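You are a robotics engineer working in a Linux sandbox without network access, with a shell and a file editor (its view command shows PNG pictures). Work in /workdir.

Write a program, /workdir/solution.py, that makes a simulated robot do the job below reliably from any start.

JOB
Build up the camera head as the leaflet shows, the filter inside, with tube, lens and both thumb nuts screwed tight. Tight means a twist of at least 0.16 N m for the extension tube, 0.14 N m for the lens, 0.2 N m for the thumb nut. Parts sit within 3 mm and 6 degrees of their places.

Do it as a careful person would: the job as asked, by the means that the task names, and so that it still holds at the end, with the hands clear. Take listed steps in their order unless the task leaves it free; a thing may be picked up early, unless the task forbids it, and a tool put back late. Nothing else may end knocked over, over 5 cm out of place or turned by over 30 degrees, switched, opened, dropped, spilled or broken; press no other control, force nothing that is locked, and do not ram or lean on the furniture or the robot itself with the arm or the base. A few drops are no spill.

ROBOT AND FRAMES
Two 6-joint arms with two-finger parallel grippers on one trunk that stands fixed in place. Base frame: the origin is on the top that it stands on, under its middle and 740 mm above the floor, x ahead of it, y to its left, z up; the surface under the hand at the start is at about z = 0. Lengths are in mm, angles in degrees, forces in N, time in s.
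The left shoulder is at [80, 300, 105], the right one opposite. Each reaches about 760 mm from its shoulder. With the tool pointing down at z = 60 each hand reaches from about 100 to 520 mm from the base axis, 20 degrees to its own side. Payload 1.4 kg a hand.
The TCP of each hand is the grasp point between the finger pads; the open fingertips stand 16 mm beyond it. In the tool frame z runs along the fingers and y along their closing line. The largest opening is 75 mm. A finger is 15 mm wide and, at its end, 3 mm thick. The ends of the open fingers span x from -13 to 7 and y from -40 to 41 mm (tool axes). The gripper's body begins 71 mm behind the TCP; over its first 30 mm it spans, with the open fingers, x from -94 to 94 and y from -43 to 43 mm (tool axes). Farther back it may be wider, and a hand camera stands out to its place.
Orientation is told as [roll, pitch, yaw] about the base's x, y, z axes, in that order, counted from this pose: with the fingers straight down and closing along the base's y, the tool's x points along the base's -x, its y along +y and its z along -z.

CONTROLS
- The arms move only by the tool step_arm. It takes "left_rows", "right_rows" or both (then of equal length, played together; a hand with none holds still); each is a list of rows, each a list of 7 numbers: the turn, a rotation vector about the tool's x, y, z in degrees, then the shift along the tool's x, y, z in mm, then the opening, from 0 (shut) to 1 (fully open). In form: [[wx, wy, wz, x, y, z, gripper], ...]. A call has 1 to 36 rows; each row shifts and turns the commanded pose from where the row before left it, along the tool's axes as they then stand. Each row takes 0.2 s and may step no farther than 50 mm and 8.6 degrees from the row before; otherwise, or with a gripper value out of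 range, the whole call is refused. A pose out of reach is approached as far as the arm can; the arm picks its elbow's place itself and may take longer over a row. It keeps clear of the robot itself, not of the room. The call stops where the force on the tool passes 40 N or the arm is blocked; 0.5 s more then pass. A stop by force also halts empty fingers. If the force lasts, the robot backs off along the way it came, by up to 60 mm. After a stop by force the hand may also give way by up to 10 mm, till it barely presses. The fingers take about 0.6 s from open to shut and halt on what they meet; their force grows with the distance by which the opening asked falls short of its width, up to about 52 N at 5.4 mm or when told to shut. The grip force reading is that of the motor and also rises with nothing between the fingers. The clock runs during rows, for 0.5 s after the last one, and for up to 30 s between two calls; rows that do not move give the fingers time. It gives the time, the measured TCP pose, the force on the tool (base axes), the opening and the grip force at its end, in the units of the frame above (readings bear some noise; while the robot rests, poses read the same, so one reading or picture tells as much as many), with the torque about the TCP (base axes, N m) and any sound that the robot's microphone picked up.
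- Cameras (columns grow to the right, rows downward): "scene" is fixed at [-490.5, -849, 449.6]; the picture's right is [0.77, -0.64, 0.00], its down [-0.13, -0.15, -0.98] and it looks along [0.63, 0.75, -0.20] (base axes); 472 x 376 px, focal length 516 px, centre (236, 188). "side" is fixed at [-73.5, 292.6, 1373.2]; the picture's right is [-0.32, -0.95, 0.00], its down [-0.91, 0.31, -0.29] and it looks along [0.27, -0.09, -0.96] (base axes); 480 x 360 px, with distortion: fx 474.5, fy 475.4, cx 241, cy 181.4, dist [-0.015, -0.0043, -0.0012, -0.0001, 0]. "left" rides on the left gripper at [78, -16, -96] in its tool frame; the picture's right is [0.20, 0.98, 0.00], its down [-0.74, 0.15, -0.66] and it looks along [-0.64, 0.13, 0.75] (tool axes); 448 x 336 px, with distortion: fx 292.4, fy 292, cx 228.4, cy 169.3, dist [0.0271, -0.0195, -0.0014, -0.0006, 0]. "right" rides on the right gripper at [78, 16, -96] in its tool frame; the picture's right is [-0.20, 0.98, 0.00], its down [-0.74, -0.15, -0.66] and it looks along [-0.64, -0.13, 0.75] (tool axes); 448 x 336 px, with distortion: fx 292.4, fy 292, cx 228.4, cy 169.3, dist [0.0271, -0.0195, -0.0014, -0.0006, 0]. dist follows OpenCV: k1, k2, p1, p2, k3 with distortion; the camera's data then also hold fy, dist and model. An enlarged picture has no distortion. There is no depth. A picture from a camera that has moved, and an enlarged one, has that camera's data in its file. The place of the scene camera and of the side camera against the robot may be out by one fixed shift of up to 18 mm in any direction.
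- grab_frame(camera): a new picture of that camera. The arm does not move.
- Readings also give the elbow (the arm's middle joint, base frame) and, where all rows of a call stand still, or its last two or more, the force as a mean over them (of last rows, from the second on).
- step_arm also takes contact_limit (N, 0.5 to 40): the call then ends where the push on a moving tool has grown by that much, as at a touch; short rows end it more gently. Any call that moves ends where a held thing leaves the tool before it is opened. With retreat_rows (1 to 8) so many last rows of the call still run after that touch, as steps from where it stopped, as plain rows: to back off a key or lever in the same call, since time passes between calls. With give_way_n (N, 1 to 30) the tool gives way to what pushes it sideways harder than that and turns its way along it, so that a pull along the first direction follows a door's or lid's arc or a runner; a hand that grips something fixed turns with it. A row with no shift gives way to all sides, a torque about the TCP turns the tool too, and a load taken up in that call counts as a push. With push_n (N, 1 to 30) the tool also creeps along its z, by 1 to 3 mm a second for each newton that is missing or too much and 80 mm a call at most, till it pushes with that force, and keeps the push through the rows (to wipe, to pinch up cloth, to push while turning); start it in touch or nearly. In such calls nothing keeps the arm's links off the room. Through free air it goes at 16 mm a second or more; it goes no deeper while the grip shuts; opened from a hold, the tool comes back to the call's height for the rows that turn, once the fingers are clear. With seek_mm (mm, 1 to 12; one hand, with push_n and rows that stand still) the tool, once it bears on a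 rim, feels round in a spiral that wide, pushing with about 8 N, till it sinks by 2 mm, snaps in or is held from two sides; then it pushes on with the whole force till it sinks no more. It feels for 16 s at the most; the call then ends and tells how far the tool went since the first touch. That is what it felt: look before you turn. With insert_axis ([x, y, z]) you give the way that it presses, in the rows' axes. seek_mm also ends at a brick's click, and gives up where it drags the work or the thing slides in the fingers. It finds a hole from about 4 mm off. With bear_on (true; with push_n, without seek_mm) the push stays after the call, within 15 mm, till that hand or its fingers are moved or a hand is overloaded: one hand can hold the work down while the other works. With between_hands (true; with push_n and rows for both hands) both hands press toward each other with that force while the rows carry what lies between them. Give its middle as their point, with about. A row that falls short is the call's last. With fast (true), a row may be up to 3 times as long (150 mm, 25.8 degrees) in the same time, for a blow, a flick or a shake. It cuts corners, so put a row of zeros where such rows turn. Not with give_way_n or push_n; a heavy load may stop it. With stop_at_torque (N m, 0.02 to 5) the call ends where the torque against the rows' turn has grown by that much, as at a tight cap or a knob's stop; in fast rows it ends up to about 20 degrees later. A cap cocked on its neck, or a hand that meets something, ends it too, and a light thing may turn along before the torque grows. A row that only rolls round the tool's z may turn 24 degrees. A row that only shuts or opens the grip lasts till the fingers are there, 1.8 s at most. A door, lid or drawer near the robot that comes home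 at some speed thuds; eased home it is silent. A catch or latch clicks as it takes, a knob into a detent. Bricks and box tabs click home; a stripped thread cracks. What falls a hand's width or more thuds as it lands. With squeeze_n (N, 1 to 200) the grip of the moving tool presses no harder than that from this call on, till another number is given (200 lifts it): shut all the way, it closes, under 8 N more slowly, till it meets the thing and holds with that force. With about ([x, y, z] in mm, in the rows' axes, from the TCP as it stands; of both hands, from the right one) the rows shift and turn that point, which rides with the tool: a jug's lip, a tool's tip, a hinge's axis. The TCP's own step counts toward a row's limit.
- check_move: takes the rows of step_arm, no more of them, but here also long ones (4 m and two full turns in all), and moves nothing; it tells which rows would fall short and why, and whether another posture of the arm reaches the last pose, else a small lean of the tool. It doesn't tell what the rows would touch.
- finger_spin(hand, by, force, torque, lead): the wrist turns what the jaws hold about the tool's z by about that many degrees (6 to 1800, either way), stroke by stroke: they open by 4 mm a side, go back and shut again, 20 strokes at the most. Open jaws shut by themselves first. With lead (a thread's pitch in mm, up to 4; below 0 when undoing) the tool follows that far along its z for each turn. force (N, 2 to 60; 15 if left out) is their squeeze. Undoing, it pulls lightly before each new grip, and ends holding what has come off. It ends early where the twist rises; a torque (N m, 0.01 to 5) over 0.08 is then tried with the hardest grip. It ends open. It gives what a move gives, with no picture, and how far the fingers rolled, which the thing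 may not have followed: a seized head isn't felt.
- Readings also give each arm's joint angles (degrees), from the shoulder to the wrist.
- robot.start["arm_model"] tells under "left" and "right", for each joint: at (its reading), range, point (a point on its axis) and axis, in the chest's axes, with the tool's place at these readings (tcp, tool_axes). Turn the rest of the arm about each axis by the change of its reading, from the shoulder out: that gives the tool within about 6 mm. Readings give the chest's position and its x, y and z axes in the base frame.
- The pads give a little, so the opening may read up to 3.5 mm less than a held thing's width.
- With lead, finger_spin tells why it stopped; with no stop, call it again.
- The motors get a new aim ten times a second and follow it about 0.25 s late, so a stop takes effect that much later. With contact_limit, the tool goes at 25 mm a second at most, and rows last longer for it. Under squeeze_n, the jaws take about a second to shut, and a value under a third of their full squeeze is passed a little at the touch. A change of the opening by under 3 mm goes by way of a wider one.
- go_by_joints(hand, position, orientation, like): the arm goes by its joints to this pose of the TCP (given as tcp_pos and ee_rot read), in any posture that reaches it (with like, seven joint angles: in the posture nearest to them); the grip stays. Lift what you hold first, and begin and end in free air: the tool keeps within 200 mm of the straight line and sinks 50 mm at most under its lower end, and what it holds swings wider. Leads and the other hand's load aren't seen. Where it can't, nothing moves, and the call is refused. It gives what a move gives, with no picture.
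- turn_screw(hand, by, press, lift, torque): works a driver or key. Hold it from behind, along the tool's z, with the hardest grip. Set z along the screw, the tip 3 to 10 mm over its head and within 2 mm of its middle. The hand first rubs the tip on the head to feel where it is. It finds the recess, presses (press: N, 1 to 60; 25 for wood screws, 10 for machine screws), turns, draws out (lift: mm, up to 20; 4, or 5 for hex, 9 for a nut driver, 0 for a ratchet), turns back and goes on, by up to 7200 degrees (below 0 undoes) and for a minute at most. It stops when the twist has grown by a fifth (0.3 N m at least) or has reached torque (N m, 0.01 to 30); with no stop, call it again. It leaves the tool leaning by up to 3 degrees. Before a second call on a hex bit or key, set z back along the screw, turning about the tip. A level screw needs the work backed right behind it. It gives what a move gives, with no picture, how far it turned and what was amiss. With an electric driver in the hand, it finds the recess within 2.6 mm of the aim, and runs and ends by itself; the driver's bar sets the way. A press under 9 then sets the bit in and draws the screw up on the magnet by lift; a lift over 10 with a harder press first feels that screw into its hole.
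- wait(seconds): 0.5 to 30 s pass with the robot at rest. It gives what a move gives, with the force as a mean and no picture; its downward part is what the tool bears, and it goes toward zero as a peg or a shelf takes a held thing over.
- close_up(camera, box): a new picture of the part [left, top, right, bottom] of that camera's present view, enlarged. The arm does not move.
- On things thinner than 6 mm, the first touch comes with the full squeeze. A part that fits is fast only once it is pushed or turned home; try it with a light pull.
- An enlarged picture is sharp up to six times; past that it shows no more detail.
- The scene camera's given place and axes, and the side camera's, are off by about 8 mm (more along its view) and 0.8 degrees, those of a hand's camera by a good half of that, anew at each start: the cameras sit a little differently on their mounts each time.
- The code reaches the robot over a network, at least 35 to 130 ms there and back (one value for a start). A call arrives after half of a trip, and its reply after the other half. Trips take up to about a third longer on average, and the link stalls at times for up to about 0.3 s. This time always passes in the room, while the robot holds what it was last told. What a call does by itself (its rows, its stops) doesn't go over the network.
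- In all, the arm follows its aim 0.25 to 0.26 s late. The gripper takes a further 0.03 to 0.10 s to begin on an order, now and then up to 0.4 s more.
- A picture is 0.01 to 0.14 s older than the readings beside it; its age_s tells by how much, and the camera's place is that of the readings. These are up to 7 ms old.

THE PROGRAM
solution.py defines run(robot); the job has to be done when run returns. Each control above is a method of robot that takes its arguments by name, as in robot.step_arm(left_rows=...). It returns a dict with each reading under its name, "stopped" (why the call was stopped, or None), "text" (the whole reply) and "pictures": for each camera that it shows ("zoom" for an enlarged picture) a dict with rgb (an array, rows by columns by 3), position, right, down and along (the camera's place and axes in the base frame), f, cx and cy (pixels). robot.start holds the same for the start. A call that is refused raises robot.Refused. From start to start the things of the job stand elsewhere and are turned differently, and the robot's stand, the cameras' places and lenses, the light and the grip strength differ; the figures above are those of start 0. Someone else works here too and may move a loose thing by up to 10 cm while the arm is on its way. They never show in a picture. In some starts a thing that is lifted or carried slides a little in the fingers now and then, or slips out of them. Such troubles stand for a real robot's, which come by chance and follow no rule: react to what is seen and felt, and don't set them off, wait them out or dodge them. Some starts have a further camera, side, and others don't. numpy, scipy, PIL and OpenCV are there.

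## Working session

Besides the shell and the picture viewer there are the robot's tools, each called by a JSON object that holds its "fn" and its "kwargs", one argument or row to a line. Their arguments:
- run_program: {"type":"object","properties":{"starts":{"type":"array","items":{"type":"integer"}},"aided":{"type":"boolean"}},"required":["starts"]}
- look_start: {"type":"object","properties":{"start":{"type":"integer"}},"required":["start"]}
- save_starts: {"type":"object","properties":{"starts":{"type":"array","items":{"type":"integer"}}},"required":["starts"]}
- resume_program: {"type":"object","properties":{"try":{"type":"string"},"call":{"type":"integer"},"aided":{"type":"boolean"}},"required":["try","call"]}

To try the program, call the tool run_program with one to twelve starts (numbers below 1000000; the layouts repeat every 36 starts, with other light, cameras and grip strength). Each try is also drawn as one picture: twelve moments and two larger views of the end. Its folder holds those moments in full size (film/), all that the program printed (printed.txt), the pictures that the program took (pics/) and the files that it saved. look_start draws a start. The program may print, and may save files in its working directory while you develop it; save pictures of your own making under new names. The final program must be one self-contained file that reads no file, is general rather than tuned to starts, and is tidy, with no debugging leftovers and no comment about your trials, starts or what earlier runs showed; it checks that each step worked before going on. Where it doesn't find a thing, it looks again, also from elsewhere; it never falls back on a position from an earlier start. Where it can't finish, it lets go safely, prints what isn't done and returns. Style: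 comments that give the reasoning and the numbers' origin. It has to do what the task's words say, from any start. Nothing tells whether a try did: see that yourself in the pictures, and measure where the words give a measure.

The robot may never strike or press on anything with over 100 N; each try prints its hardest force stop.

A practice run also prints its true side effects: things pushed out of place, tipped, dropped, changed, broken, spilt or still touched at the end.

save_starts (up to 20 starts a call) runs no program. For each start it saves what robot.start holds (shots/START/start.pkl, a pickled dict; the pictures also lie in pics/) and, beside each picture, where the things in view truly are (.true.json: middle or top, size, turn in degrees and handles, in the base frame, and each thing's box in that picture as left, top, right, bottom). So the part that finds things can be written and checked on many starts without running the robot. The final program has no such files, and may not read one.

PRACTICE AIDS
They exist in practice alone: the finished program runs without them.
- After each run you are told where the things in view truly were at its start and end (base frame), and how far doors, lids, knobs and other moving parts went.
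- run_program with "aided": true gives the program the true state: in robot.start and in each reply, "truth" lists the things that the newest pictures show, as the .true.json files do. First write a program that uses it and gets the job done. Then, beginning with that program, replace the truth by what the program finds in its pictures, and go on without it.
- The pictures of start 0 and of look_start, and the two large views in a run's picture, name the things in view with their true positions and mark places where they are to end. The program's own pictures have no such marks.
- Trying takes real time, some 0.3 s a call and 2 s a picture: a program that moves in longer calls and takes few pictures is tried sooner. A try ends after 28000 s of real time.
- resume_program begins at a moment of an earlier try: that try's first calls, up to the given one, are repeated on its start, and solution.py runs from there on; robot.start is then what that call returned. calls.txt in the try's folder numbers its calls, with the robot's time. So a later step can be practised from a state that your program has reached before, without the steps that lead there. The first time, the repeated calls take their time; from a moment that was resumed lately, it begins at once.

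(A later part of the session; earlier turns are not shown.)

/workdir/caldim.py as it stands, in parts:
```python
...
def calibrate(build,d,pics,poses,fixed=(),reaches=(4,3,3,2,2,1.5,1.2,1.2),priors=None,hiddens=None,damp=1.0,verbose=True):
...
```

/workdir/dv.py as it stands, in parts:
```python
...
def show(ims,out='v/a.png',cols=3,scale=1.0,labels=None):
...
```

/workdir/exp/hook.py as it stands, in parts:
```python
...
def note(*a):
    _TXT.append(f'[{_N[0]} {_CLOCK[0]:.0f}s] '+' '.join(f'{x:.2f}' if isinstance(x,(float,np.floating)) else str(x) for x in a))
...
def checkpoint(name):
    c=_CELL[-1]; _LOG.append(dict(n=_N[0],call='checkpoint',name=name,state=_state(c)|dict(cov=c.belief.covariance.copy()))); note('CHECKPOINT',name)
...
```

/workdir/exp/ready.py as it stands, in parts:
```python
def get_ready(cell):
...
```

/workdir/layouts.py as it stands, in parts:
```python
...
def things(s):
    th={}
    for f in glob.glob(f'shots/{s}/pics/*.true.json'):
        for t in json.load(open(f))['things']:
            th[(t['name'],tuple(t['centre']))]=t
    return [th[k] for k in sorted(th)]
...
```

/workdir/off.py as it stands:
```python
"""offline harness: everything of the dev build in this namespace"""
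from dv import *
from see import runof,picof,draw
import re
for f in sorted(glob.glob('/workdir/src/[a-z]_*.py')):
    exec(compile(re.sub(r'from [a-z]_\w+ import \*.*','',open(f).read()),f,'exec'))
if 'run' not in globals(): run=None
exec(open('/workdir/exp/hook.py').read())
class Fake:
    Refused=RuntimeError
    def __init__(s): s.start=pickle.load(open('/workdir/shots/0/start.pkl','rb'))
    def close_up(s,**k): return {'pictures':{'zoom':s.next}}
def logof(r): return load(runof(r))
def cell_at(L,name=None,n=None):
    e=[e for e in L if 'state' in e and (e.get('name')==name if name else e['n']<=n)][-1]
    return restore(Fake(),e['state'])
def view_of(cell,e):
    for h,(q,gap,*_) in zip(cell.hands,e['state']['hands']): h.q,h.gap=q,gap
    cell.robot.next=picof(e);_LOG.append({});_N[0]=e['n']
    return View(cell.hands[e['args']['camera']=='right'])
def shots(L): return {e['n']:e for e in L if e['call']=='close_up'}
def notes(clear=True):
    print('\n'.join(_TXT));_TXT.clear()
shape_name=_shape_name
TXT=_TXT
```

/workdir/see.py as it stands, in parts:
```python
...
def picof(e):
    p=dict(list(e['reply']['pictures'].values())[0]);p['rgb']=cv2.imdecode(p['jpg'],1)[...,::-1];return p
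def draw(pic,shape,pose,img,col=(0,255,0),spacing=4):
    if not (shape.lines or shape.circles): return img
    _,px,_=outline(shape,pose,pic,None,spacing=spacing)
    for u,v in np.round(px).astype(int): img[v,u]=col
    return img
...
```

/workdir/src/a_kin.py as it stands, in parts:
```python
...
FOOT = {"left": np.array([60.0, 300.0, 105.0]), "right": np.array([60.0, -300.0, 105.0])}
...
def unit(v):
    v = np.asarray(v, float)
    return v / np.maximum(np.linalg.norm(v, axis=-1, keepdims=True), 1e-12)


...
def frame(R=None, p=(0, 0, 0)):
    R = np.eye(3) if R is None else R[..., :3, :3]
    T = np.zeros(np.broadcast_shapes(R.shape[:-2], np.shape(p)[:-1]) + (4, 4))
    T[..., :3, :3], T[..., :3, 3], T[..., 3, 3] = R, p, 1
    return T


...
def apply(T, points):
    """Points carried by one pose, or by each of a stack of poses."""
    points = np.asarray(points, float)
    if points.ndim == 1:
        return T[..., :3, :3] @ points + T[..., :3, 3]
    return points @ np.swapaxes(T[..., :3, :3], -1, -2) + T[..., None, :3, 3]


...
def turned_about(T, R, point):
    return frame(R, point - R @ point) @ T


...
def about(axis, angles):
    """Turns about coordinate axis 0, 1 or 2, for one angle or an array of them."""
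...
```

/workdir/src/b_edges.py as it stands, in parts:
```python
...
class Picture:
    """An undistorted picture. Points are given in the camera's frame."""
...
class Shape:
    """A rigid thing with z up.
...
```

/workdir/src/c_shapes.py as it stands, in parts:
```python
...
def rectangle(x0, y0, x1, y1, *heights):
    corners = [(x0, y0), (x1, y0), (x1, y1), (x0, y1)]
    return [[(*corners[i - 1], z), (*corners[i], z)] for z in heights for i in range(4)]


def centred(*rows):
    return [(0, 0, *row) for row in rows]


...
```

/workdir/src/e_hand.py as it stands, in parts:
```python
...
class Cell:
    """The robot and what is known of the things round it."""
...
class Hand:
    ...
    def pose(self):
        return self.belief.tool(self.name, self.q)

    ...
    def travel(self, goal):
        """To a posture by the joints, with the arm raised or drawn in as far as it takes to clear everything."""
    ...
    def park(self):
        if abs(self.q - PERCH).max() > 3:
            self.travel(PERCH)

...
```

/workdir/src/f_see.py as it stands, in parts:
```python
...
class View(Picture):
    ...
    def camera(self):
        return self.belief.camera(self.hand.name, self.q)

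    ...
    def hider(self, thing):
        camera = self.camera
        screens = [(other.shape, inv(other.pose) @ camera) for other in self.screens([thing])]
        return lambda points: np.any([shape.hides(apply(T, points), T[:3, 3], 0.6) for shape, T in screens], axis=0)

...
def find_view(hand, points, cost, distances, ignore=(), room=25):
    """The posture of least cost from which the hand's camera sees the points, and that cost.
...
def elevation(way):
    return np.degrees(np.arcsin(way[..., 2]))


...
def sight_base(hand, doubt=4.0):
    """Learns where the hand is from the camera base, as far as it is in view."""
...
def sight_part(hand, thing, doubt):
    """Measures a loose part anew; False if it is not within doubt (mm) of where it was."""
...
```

```bash
cd /workdir && cat > t10.py <<'E'
from off import *
L=logof('011_start0')
for e in L:
    if e['n'] in (16,17,24,25,26,27) and e['call']!='checkpoint':
        h='right' if e['n']>18 else 'left';r=e['reply'];print(e['n'],e['call'],r.get('clock'),len(e['args'].get(h+'_rows',[])),r.get(h+'_joint angles'),r.get(h+'_force'),[p.get('age_s') for p in r['pictures'].values()])
        if e['n'] in(26,27): print(r['text'][:900])
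E
python3 t10.py; python3 see.py 011_start0 17 27 76 68:75 -a
```

```text
16 step_arm 27.7 9 [70.6, -34.9, 0.0, 86.1, 83.9, 84.9, 95.0] [2.3, 1.6, 0.8] []
17 close_up None 0 None None [0.02]
24 step_arm 39.7 8 [33.9, -36.0, 0.0, 86.1, 84.1, 84.3, 94.7] [1.7, -3.3, 1.0] []
25 close_up None 0 None None [0.046]
26 step_arm 42.2 9 [71.0, -34.9, 0.0, 85.2, 84.5, 85.4, 95.6] [2.2, -0.6, -1.3] []
clock: 42.2
left_tcp_pos: [248.6, 241.5, 359.3]
left_ee_rot: [-45.2, 6.7, 89.7]
left_force: [-0.3, 1.2, -2.2]
left_torque: [0.01, 0.0, -0.04]
left_finger_gap: 74.8
left_grip_force: 0.1
left_joint angles: [0.6, -35.3, 0.0, 85.8, 84.1, 85.5, 95.0]
left_elbow: [-73.0, 301.0, 319.9]
right_tcp_pos: [68.2, -101.8, 360.6]
right_ee_rot: [44.9, 7.2, -19.7]
right_force: [2.2, -0.6, -1.3]
right_torque: [-0.09, 0.05, 0.08]
right_finger_gap: 2.2
right_grip_force: 0.0
right_joint angles: [71.0, -34.9, 0.0, 85.2, 84.5, 85.4, 95.6]
right_elbow: [16.7, -423.9, 322.1]
right joints allow a turn about the tool's z of: [20.0, -90.0]
chest position: [0.1, -0.1, 105.1]
chest axes: [[1.0, 0.0, 0.0], [0.0, 1.0, 0.0], [0.0, 0.0, 1.0]]
27 close_up None 0 None None [0.03]
1.00 times; it has an f, cx and cy of its own
```

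View /workdir/v/a.png

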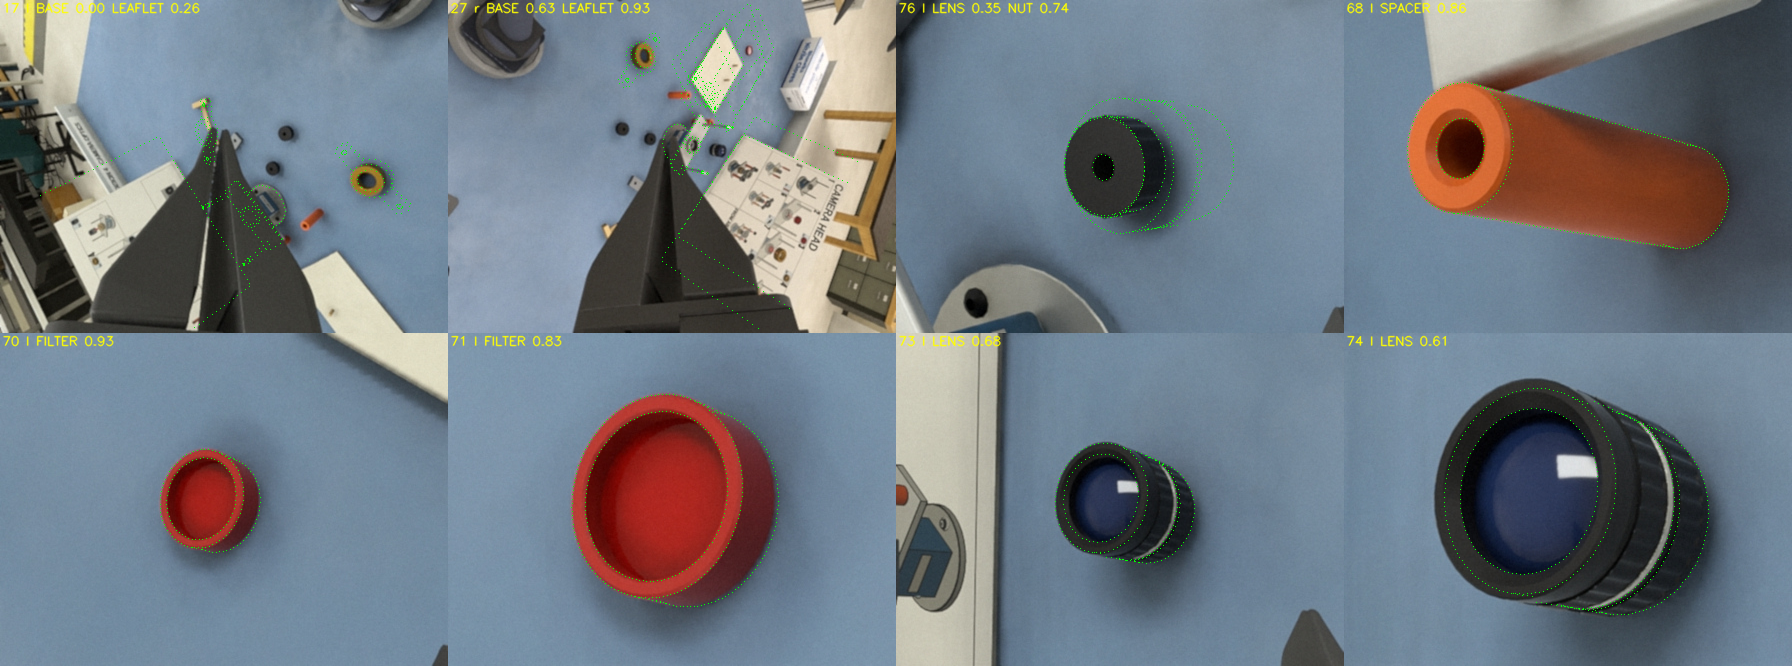

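```bash
cd /workdir && cat > exp/e7.py <<'E'
def run(robot):
    cell=Cell(robot);survey=get_ready(cell)
    seen=set()
    for t in cell.things[3:]:
        if not (t.kind or t is cell.base) or t.shape in seen: continue
        seen.add(t.shape)
        hands=cell.hands if t is cell.base else [min(cell.hands,key=lambda h:np.linalg.norm(t.middle-FOOT[h.name]))]
        for hand in hands:
            hand.other.park();done=[hand.q]
            pts=t.middle+np.array(list(product((-10,10),(-10,10),(-3,6))))
            for el in (75,60,45,45,30,30,18,10)*(2 if t is cell.base else 1):
                def cost(q,way):
                    return abs(elevation(way)-el)/6-0.02*np.linalg.norm((q[:,None]-done)*(1,1,1,1,1,.5),axis=-1).min(axis=1)
                q,_=find_view(hand,pts,cost,(190,240,300),ignore=[t],room=22)
                if q is None: continue
                try: hand.travel(q)
                except Trouble as e: note(e); continue
                done.append(q)
                sight_base(hand,6) if t is cell.base else sight_part(hand,t,7)
    checkpoint('end')
E
python3 build.py exp/ready.py exp/e7.py
```

```text
1354 lines
```

{"fn": "run_program", "kwargs": {
  "starts": [2,9,12],
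  "aided": true
}}

```text
start 2: the program ran to its end; ended at 628 s after 272 calls; force stops 0; side effects: none; picture: runs/012_start2/film.png
truly, at the start (base frame, mm): red filter middle [347.0, -135.0, 5.0], turned 41.0 degrees; ring light middle [207.0, -416.0, 8.0], turned -51.0 degrees; spacer middle [413.0, 107.0, 34.0], turned 140.0 degrees; spacer middle [260.0, -8.0, 28.0], turned -13.0 degrees; extension tube middle [430.0, -145.0, 9.0], turned -80.0 degrees; lens middle [491.0, 257.0, 19.0], turned -115.0 degrees; thumb nut middle [207.0, 102.0, 8.0], turned -70.0 degrees; thumb nut middle [213.0, -374.0, 8.0], turned -150.0 degrees; light rest middle [410.0, -270.0, 6.0], turned -90.0 degrees; optics board middle [370.0, 170.0, 11.0], turned -90.0 degrees; box of nitrile gloves middle [690.0, 480.0, 33.0], turned -86.0 degrees; leaflet middle [667.0, 11.0, 133.0], turned -95.0 degrees
truly, at the end (base frame, mm): red filter middle [347.0, -135.0, 5.0], turned 41.0 degrees; ring light middle [207.0, -416.0, 8.0], turned -51.0 degrees; spacer middle [413.0, 107.0, 34.0], turned 140.0 degrees; spacer middle [260.0, -8.0, 28.0], turned -13.0 degrees; extension tube middle [430.0, -145.0, 9.0], turned -80.0 degrees; lens middle [491.0, 257.0, 19.0], turned -115.0 degrees; thumb nut middle [207.0, 102.0, 8.0], turned -70.0 degrees; thumb nut middle [213.0, -374.0, 8.0], turned -150.0 degrees; light rest middle [410.0, -270.0, 6.0], turned -90.0 degrees; optics board middle [370.0, 170.0, 11.0], turned -90.0 degrees
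self.play(np.array([np.interp(times / times[-1] * gone[-1], gone, joint) for joint in path.T]).T)
           ~~~~~~~~~^^^^^^^^^^^^^^^^^^^^^^^^^^^^^^^^^^^^^^^^^^^^^^^^^^^^^^^^^^^^^^^^^^^^^^^^^^^^^^^^^^^^^^^^
  File "solution.py", line 693, in play
    return self.send(aims + aims[-1:])
           ~~~~~~~~~^^^^^^^^^^^^^^^^^^
  File "solution.py", line 681, in send
    reply = self.cell.call("step_arm", **{self.name + "_rows": rows}, **options)
  File "solution.py", line 589, in call
    reply = getattr(self.robot, control)(**arguments)
  File "solution.py", line 1304, in f
    try: r=getattr(s._r,name)(**k)
           ~~~~~~~~~~~~~~~~~~^^^^^
           ~~~~~~~~~~~~^^
Refused: row 1 steps farther than a row can; nothing moved

[271 627s] end real 463.03 cpu 45.76

start 9: the program ran to its end; ended at 618 s after 267 calls; force stops 0; side effects: none; picture: runs/012_start9/film.png
truly, at the start (base frame, mm): red filter middle [158.0, 148.0, 5.0], turned -63.0 degrees; ring light middle [231.0, -230.0, 8.0], turned -19.0 degrees; spacer middle [509.0, 84.0, 28.0], turned 20.0 degrees; spacer middle [358.0, 344.0, 28.0], turned 38.0 degrees; extension tube middle [208.0, 11.0, 9.0], turned -82.0 degrees; lens middle [339.0, 39.0, 19.0], turned -9.0 degrees; thumb nut middle [479.0, -112.0, 8.0], turned -42.0 degrees; thumb nut middle [278.0, -14.0, 8.0], turned -157.0 degrees; light rest middle [410.0, -270.0, 6.0], turned -90.0 degrees; optics board middle [370.0, 170.0, 11.0], turned -90.0 degrees; leaflet middle [646.0, -61.0, 133.0], turned -94.0 degrees; box of nitrile gloves middle [690.0, 480.0, 33.0], turned -86.0 degrees
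truly, at the end (base frame, mm): red filter middle [158.0, 148.0, 5.0], turned -63.0 degrees; ring light middle [231.0, -230.0, 8.0], turned -19.0 degrees; spacer middle [509.0, 84.0, 28.0], turned 20.0 degrees; spacer middle [358.0, 344.0, 28.0], turned 38.0 degrees; extension tube middle [208.0, 11.0, 9.0], turned -82.0 degrees; lens middle [339.0, 39.0, 19.0], turned -9.0 degrees; thumb nut middle [479.0, -112.0, 8.0], turned -42.0 degrees; thumb nut middle [278.0, -14.0, 8.0], turned -157.0 degrees; light rest middle [410.0, -270.0, 6.0], turned -90.0 degrees; optics board middle [370.0, 170.0, 11.0], turned -90.0 degrees; leaflet middle [646.0, -61.0, 133.0], turned -94.0 degrees
[267 618s] end real 448.60 cpu 45.10

start 12: the program ran to its end; ended at 599 s after 255 calls; force stops 0; side effects: none; picture: runs/012_start12/film.png
truly, at the start (base frame, mm): red filter middle [316.0, 55.0, 5.0], turned -1.0 degrees; ring light middle [389.0, -43.0, 8.0], turned -21.0 degrees; spacer middle [498.0, 306.0, 28.0], turned -56.0 degrees; spacer middle [517.0, 44.0, 28.0], turned 154.0 degrees; extension tube middle [464.0, 137.0, 9.0], turned 34.0 degrees; lens middle [297.0, 160.0, 19.0], turned -35.0 degrees; thumb nut middle [235.0, -123.0, 8.0], turned -124.0 degrees; thumb nut middle [333.0, -178.0, 8.0], turned -169.0 degrees; optics board middle [370.0, 270.0, 11.0], turned -90.0 degrees; light rest middle [410.0, -170.0, 6.0], turned -90.0 degrees; leaflet middle [662.0, 113.0, 133.0], turned -97.0 degrees; box of nitrile gloves middle [690.0, 580.0, 33.0], turned -86.0 degrees
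truly, at the end (base frame, mm): red filter middle [316.0, 55.0, 5.0], turned -1.0 degrees; ring light middle [389.0, -43.0, 8.0], turned -21.0 degrees; spacer middle [498.0, 306.0, 28.0], turned -56.0 degrees; spacer middle [517.0, 44.0, 28.0], turned 154.0 degrees; extension tube middle [464.0, 137.0, 9.0], turned 34.0 degrees; lens middle [297.0, 160.0, 19.0], turned -35.0 degrees; thumb nut middle [235.0, -123.0, 8.0], turned -124.0 degrees; thumb nut middle [333.0, -178.0, 8.0], turned -169.0 degrees; light rest middle [410.0, -170.0, 6.0], turned -90.0 degrees; optics board middle [370.0, 270.0, 11.0], turned -90.0 degrees
[255 598s] end real 431.61 cpu 42.47
```

```bash
cd /workdir && cat > t11.py <<'E'
from off import *
ims=[];lab=[]
for r in ('012_start9','012_start12','012_start2'):
    L=logof(r);nf=[e['n'] for e in L if e.get('name')=='found'][0];best={}
    for n,e in shots(L).items():
        if n<=nf or not e['fits']: continue
        f=e['fits'][0];P=e['camera']@f[1];el=elevation(unit(e['camera'][:3,3]-apply(P,globals()[f[0]].middle)))
        if el<best.get(f[0],(99,))[0]: best[f[0]]=(el,n,e)
    for k in sorted(best):
        el,n,e=best[k];f=e['fits'][0];pic=Picture(picof(e));ims.append((255*(pic.rgb/255)**0.6).astype(np.uint8));lab.append(f'{n} {k} el{el:.0f} {f[2]:.2f}')
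show(ims[:14],cols=5,labels=lab,scale=0.85)
E
python3 t11.py
```

```text
(no output)
```

View /workdir/v/a.png

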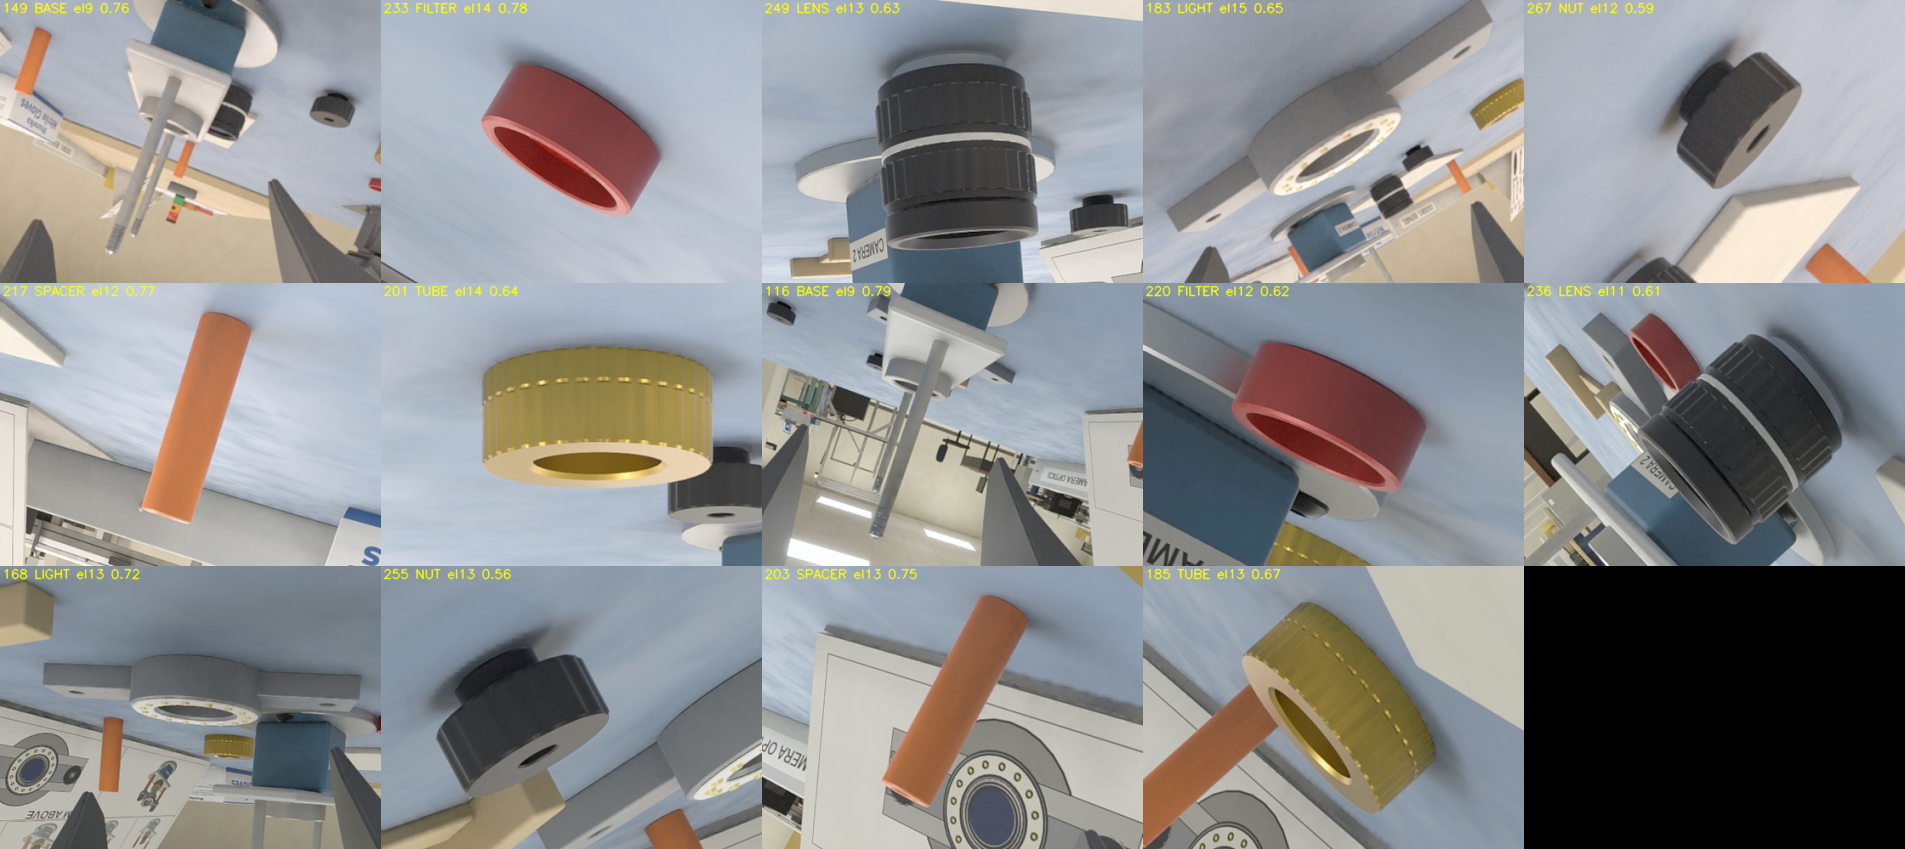

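```bash
cd /workdir && cat > calparts.py <<'E'
from off import *
import caldim
for k in ('refine','outline','difference'): setattr(caldim,k,globals()[k])
def filt(d):
    r,h,ro,ri,rb=d
    return Shape(rounds=centred((ri,r,4.5,h),(0,r,0,4.5)),circles=centred((ro,h),(ri,h),(rb,0)),sides=centred((r,0.5,h-.5)))
def tube(d):
    r,h,ro,ri,zi,rb=d
    return Shape(rounds=centred((ri+1,ro,h-1,h),(ri,ro,6,h-1),(18,ro,0,6)),circles=centred((ro,h),(ri,zi),(rb,0)),sides=centred((r,0.5,h-.5)))
def lens(d):
    r,h,ro,ri,z1,z2,rw,z0,rb,rs,rg,zg,rt=d
    return Shape(rounds=centred((0,rs,0,z0),(0,rb,z0,zg),(ri,ro,zg,h)),circles=centred((ro,h),(ri,h),(rw,z1),(rw,z2),(rb,z0),(rg,zg)),sides=centred((r,z0+4,z1-1.5),(r,z2+1.5,h-7),(rt,h-5,h-.5)))
def spacer(d):
    r,h,ro,ri,zi=d
    return Shape(rounds=centred((ri,r,zi,h-zi),(ri+1,ro,0,h)),circles=centred((ro,h),(ro,0),(ri,h-zi),(ri,zi)),sides=centred((r,0.5,h-.5)))
def nut(d):
    r,h,ro,ri,z0,rh,rb=d
    return Shape(rounds=centred((ri,ro,z0,h),(ri,rh,0,z0)),circles=centred((ro,h),(ri,h),(rb,z0),(rh,0)),sides=centred((r,z0+.5,h-.5),(rh,0.5,z0)))
def light(d):
    r,h,ro,ri,L,W,t,S,rh=d
    lines=[l for s in(-1,1) for z in (0,t) for l in ([(s*27,-W,z),(s*L,-W,z)],[(s*27,W,z),(s*L,W,z)],[(s*L,-W,z),(s*L,W,z)])]
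    return Shape(rounds=centred((17,r,0,h-1)),blocks=[(26,-W,0,L,W,t),(-L,-W,0,-26,W,t)],circles=centred((ro,h),(ri,h),(r,0))+[(s*S,0,rh,t) for s in(-1,1)],lines=lines,sides=centred((r,1,14)))
def base(d):
    L,W,zt,zb,S,rs,rt,ztip,rm,zm,rb,zbore,rf,zf,zth=d
    return Shape(rounds=[(s*S,0,0,rs,zt,ztip-1) for s in(-1,1)]+centred((rb,rm,zt,zbore),(rb+1,rm,zbore,zm),(0,rf,0,zf)),blocks=[(-L,-W,zb,L,W,zt),(-22,-17,zf,22,17,zb)],
      circles=[(s*S,0,rt,ztip) for s in(-1,1)]+[(s*S,0,rs,zth) for s in(-1,1)]+centred((rm,zm),(rb,zbore),(rf,zf),(rm,zt)),sides=[(s*S,0,rs,zt+2,ztip-2.3) for s in(-1,1)],lines=rectangle(-L,-W,L,W,zt,zb))
B={'FILTER':(filt,[12.1,9,12,10.1,12],(1,)),'TUBE':(tube,[21.6,17,21.5,12.6,16,21.5],(2,)),'LENS':(lens,[16,37,15.4,12.8,18.5,20.5,15.7,5,15.4,12.2,11,32,15.5],(1,2)),
 'SPACER':(spacer,[7.4,56,7.3,3.4,1],(1,)),'NUT':(nut,[12.4,15,12.3,3.3,6,6.3,12.3],(2,)),'LIGHT':(light,[28.3,16,27.3,18,67,11,10,56,3.5],(7,)),
 'BASE':(base,[67.78,21.75,50.04,45.94,56,2.94,1.83,130.67,17.85,60.65,12.86,59.7,41.93,3.76,118.14],(2,4))}
if __name__=='__main__':
    D={k:[] for k in B}
    for r in ('012_start9','012_start12','012_start2'):
        L=logof(r);cell=cell_at(L,'found');nf=[e['n'] for e in L if e.get('name')=='found'][0]
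        for n,e in shots(L).items():
            if n<=nf or not e['fits']: continue
            f=e['fits'][0];pose=f[1];sh=globals()[f[0]]
            if f[2]<0.45 or f[0] not in sys.argv: continue
            if (e['camera']@pose)[2,2]<0: pose=pose@turned_about(frame(),about(0,180),sh.middle)
            v=view_of(cell,e);t=min((t for t in cell.things if t.shape is sh),key=lambda t:np.linalg.norm(t.middle-(v.camera@pose)[:3,3]))
            D[f[0]].append((v,pose,v.hider(t)))
    ims=[]
    for k in sys.argv[1:]:
        b,d,fx=B[k];V,P,H=zip(*D[k][::max(1,len(D[k])//30)]);print(k,len(V))
        d,P,sc=caldim.calibrate(b,d,V,P,fixed=fx,hiddens=H,reaches=(8,6,4,3,2,2,1.5,1.2,1.2))
        for i in np.argsort(sc)[[1,len(sc)//2]]: ims.append(draw(V[i],b(d),P[i],(255*(V[i].rgb/255)**0.7).astype(np.uint8)))
    show(ims,cols=5,scale=0.85)
E
time python3 calparts.py FILTER TUBE LENS SPACER NUT LIGHT BASE
```

```text
FILTER 24
score 0.845 0.715 
 dims [12.42, 9.0, 12.45, 10.31, 12.3] 
 sd [0.02 0.   0.02 0.01 0.02]
TUBE 24
score 0.896 0.837 
 dims [21.81, 16.53, 21.5, 12.34, 15.51, 21.59] 
 sd [0.01 0.02 0.   0.01 0.02 0.02]
LENS 24
score 0.638 0.482 
 dims [16.11, 37.0, 15.4, 13.33, 18.53, 20.12, 15.71, 5.42, 15.39, 12.2, 10.89, 32.09, 15.86] 
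 sd [0.02 0.   0.   0.02 0.03 0.03 0.02 0.04 0.03 1.   0.02 0.03 0.03]
SPACER 24
score 0.922 0.828 
 dims [7.49, 56.0, 7.48, 3.41, 0.52] 
 sd [0.01 0.   0.02 0.01 0.02]
NUT 23
score 0.782 0.679 
 dims [12.61, 14.33, 12.3, 3.49, 4.59, 6.71, 12.39] 
 sd [0.01 0.03 0.   0.01 0.04 0.04 0.02]
LIGHT 24
score 0.897 0.797 
 dims [28.76, 16.61, 27.36, 18.35, 66.86, 10.89, 9.73, 56.0, 3.44] 
 sd [0.03 0.03 0.02 0.02 0.05 0.02 0.03 0.   0.02]
BASE 32
score 0.836 0.739 
 dims [67.8, 21.73, 50.04, 45.82, 56.0, 2.96, 1.91, 130.21, 17.66, 60.72, 12.72, 59.83, 41.85, 4.0, 117.61] 
 sd [0.04 0.02 0.   0.04 0.   0.01 0.04 0.08 0.02 0.04 0.03 0.05 0.03 0.06 0.09]
real	1m1.828s
user	1m1.642s
sys	0m0.358s
```

View /workdir/v/a.png

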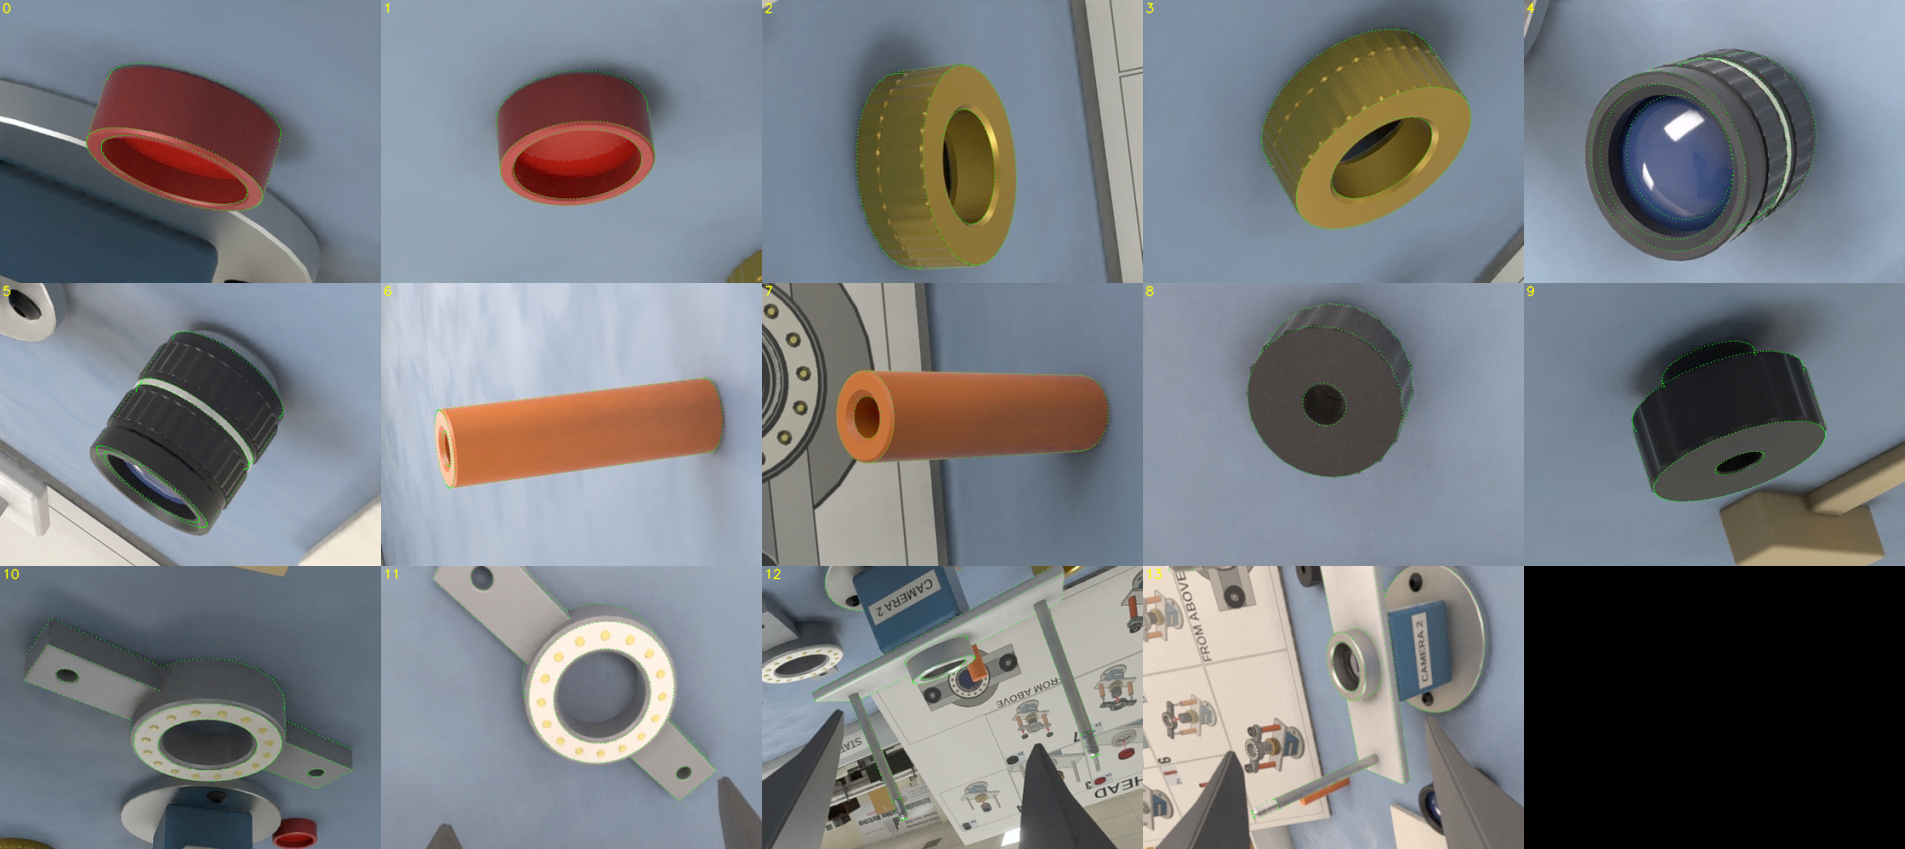

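```bash
cd /workdir && ls -la . src exp runs && wc -l src/*.py exp/*.py *.py
```

```text
.:
total 696
drwxr-xr-x  9 agent agent   4096 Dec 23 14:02 .
drwxr-xr-x 22 root  root    4096 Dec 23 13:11 ..
-rw-r--r--  1 agent agent   3243 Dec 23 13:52 ba.py
-rw-r--r--  1 agent agent   2298 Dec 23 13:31 bases.pkl
-rw-r--r--  1 agent agent   1248 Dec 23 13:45 build.py
-rw-r--r--  1 agent agent 506487 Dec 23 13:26 cal1.pkl
-rw-r--r--  1 agent agent   1439 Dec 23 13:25 cal_base.py
-rw-r--r--  1 agent agent   2102 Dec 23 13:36 cal_fing.py
-rw-r--r--  1 agent agent   3492 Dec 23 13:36 caldim.py
-rw-r--r--  1 agent agent   3328 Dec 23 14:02 calparts.py
-rw-r--r--  1 agent agent   1767 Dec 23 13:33 dv.py
-rw-r--r--  1 agent agent    431 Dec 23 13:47 ed.py
drwxr-xr-x  2 agent agent   4096 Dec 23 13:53 exp
-rw-r--r--  1 agent agent    955 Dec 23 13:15 layouts.py
-rw-r--r--  1 agent agent    694 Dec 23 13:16 mont.py
-rw-r--r--  1 agent agent   1100 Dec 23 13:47 off.py
drwxr-xr-x  2 agent agent   4096 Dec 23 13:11 pics
drwxr-xr-x 25 agent agent   4096 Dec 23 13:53 runs
-rw-r--r--  1 agent agent   1913 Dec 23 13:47 see.py
drwxr-xr-x 38 agent agent   4096 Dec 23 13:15 shots
-rw-r--r--  1 agent agent  68074 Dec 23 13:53 solution.py
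drwxr-xr-x  2 agent agent   4096 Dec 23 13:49 src
drwxr-xr-x  3 agent agent   4096 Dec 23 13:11 start0
-rw-r--r--  1 agent agent   1531 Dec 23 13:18 t1.py
-rw-r--r--  1 agent agent    390 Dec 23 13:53 t10.py
-rw-r--r--  1 agent agent    637 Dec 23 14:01 t11.py
-rw-r--r--  1 agent agent   1014 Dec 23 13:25 t2.py
-rw-r--r--  1 agent agent   1852 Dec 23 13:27 t3.py
-rw-r--r--  1 agent agent   1945 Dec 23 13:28 t4.py
-rw-r--r--  1 agent agent   1347 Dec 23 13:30 t5.py
-rw-r--r--  1 agent agent   1199 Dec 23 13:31 t6.py
-rw-r--r--  1 agent agent   1006 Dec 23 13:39 t7.py
-rw-r--r--  1 agent agent   1251 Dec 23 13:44 t8.py
-rw-r--r--  1 agent agent    999 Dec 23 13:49 t9.py
drwxr-xr-x  2 agent agent   4096 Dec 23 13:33 v

exp:
total 56
drwxr-xr-x 2 agent agent 4096 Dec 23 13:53 .
drwxr-xr-x 9 agent agent 4096 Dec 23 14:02 ..
-rw-r--r-- 1 agent agent 4917 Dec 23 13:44 a_kin_old.py
-rw-r--r-- 1 agent agent 2841 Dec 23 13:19 arm0.py
-rw-r--r-- 1 agent agent 1356 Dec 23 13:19 e1.py
-rw-r--r-- 1 agent agent 1570 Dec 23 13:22 e2.py
-rw-r--r-- 1 agent agent 1221 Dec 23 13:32 e3.py
-rw-r--r-- 1 agent agent  622 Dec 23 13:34 e4.py
-rw-r--r-- 1 agent agent 1224 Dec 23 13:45 e5.py
-rw-r--r-- 1 agent agent   43 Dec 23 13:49 e6.py
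-rw-r--r-- 1 agent agent 1041 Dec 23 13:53 e7.py
-rw-r--r-- 1 agent agent 3988 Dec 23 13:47 hook.py
-rw-r--r-- 1 agent agent 1522 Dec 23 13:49 ready.py

runs:
total 100
drwxr-xr-x 25 agent agent 4096 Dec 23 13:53 .
drwxr-xr-x  9 agent agent 4096 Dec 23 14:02 ..
drwxr-xr-x  4 agent agent 4096 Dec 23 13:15 003_start0
drwxr-xr-x  4 agent agent 4096 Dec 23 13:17 004_start0
drwxr-xr-x  4 agent agent 4096 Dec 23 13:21 005_start0
drwxr-xr-x  4 agent agent 4096 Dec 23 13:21 005_start36
drwxr-xr-x  4 agent agent 4096 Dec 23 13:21 005_start72
drwxr-xr-x  4 agent agent 4096 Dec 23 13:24 006_start0
drwxr-xr-x  4 agent agent 4096 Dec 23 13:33 007_start1
drwxr-xr-x  4 agent agent 4096 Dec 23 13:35 008_start42
drwxr-xr-x  4 agent agent 4096 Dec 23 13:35 008_start43
drwxr-xr-x  4 agent agent 4096 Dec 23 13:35 008_start47
drwxr-xr-x  4 agent agent 4096 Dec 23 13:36 008_start52
drwxr-xr-x  4 agent agent 4096 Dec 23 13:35 008_start64
drwxr-xr-x  4 agent agent 4096 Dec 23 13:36 008_start66
drwxr-xr-x  4 agent agent 4096 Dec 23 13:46 009_start0
drwxr-xr-x  4 agent agent 4096 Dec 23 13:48 010_start0
drwxr-xr-x  4 agent agent 4096 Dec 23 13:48 010_start28
drwxr-xr-x  4 agent agent 4096 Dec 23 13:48 010_start7
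drwxr-xr-x  4 agent agent 4096 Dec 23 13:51 011_start0
drwxr-xr-x  4 agent agent 4096 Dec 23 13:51 011_start28
drwxr-xr-x  4 agent agent 4096 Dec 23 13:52 011_start7
drwxr-xr-x  4 agent agent 4096 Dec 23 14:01 012_start12
drwxr-xr-x  4 agent agent 4096 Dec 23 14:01 012_start2
drwxr-xr-x  4 agent agent 4096 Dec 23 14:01 012_start9

src:
total 88
drwxr-xr-x 2 agent agent  4096 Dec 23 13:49 .
drwxr-xr-x 9 agent agent  4096 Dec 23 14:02 ..
-rw-r--r-- 1 agent agent  4917 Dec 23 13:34 a_kin.py
-rw-r--r-- 1 agent agent 12554 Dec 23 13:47 b_edges.py
-rw-r--r-- 1 agent agent  5568 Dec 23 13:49 c_shapes.py
-rw-r--r-- 1 agent agent  4425 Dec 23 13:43 d_belief.py
-rw-r--r-- 1 agent agent 10840 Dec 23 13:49 e_hand.py
-rw-r--r-- 1 agent agent 17580 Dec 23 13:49 f_see.py
-rw-r--r-- 1 agent agent  3769 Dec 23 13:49 g_plan.py
-rw-r--r-- 1 agent agent  2076 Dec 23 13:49 h_work.py
   134 src/a_kin.py
   230 src/b_edges.py
    91 src/c_shapes.py
    93 src/d_belief.py
   222 src/e_hand.py
   340 src/f_see.py
    80 src/g_plan.py
    54 src/h_work.py
   134 exp/a_kin_old.py
    53 exp/arm0.py
    29 exp/e1.py
    30 exp/e2.py
    24 exp/e3.py
    15 exp/e4.py
    24 exp/e5.py
     2 exp/e6.py
    20 exp/e7.py
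    63 exp/hook.py
    28 exp/ready.py
    49 ba.py
    25 build.py
    26 cal_base.py
    32 cal_fing.py
    60 caldim.py
    46 calparts.py
    29 dv.py
     9 ed.py
    17 layouts.py
    14 mont.py
    25 off.py
    34 see.py
  1354 solution.py
    27 t1.py
     6 t10.py
    11 t11.py
    19 t2.py
    36 t3.py
    31 t4.py
    20 t5.py
    18 t6.py
    17 t7.py
    22 t8.py
    17 t9.py
  3610 total
```

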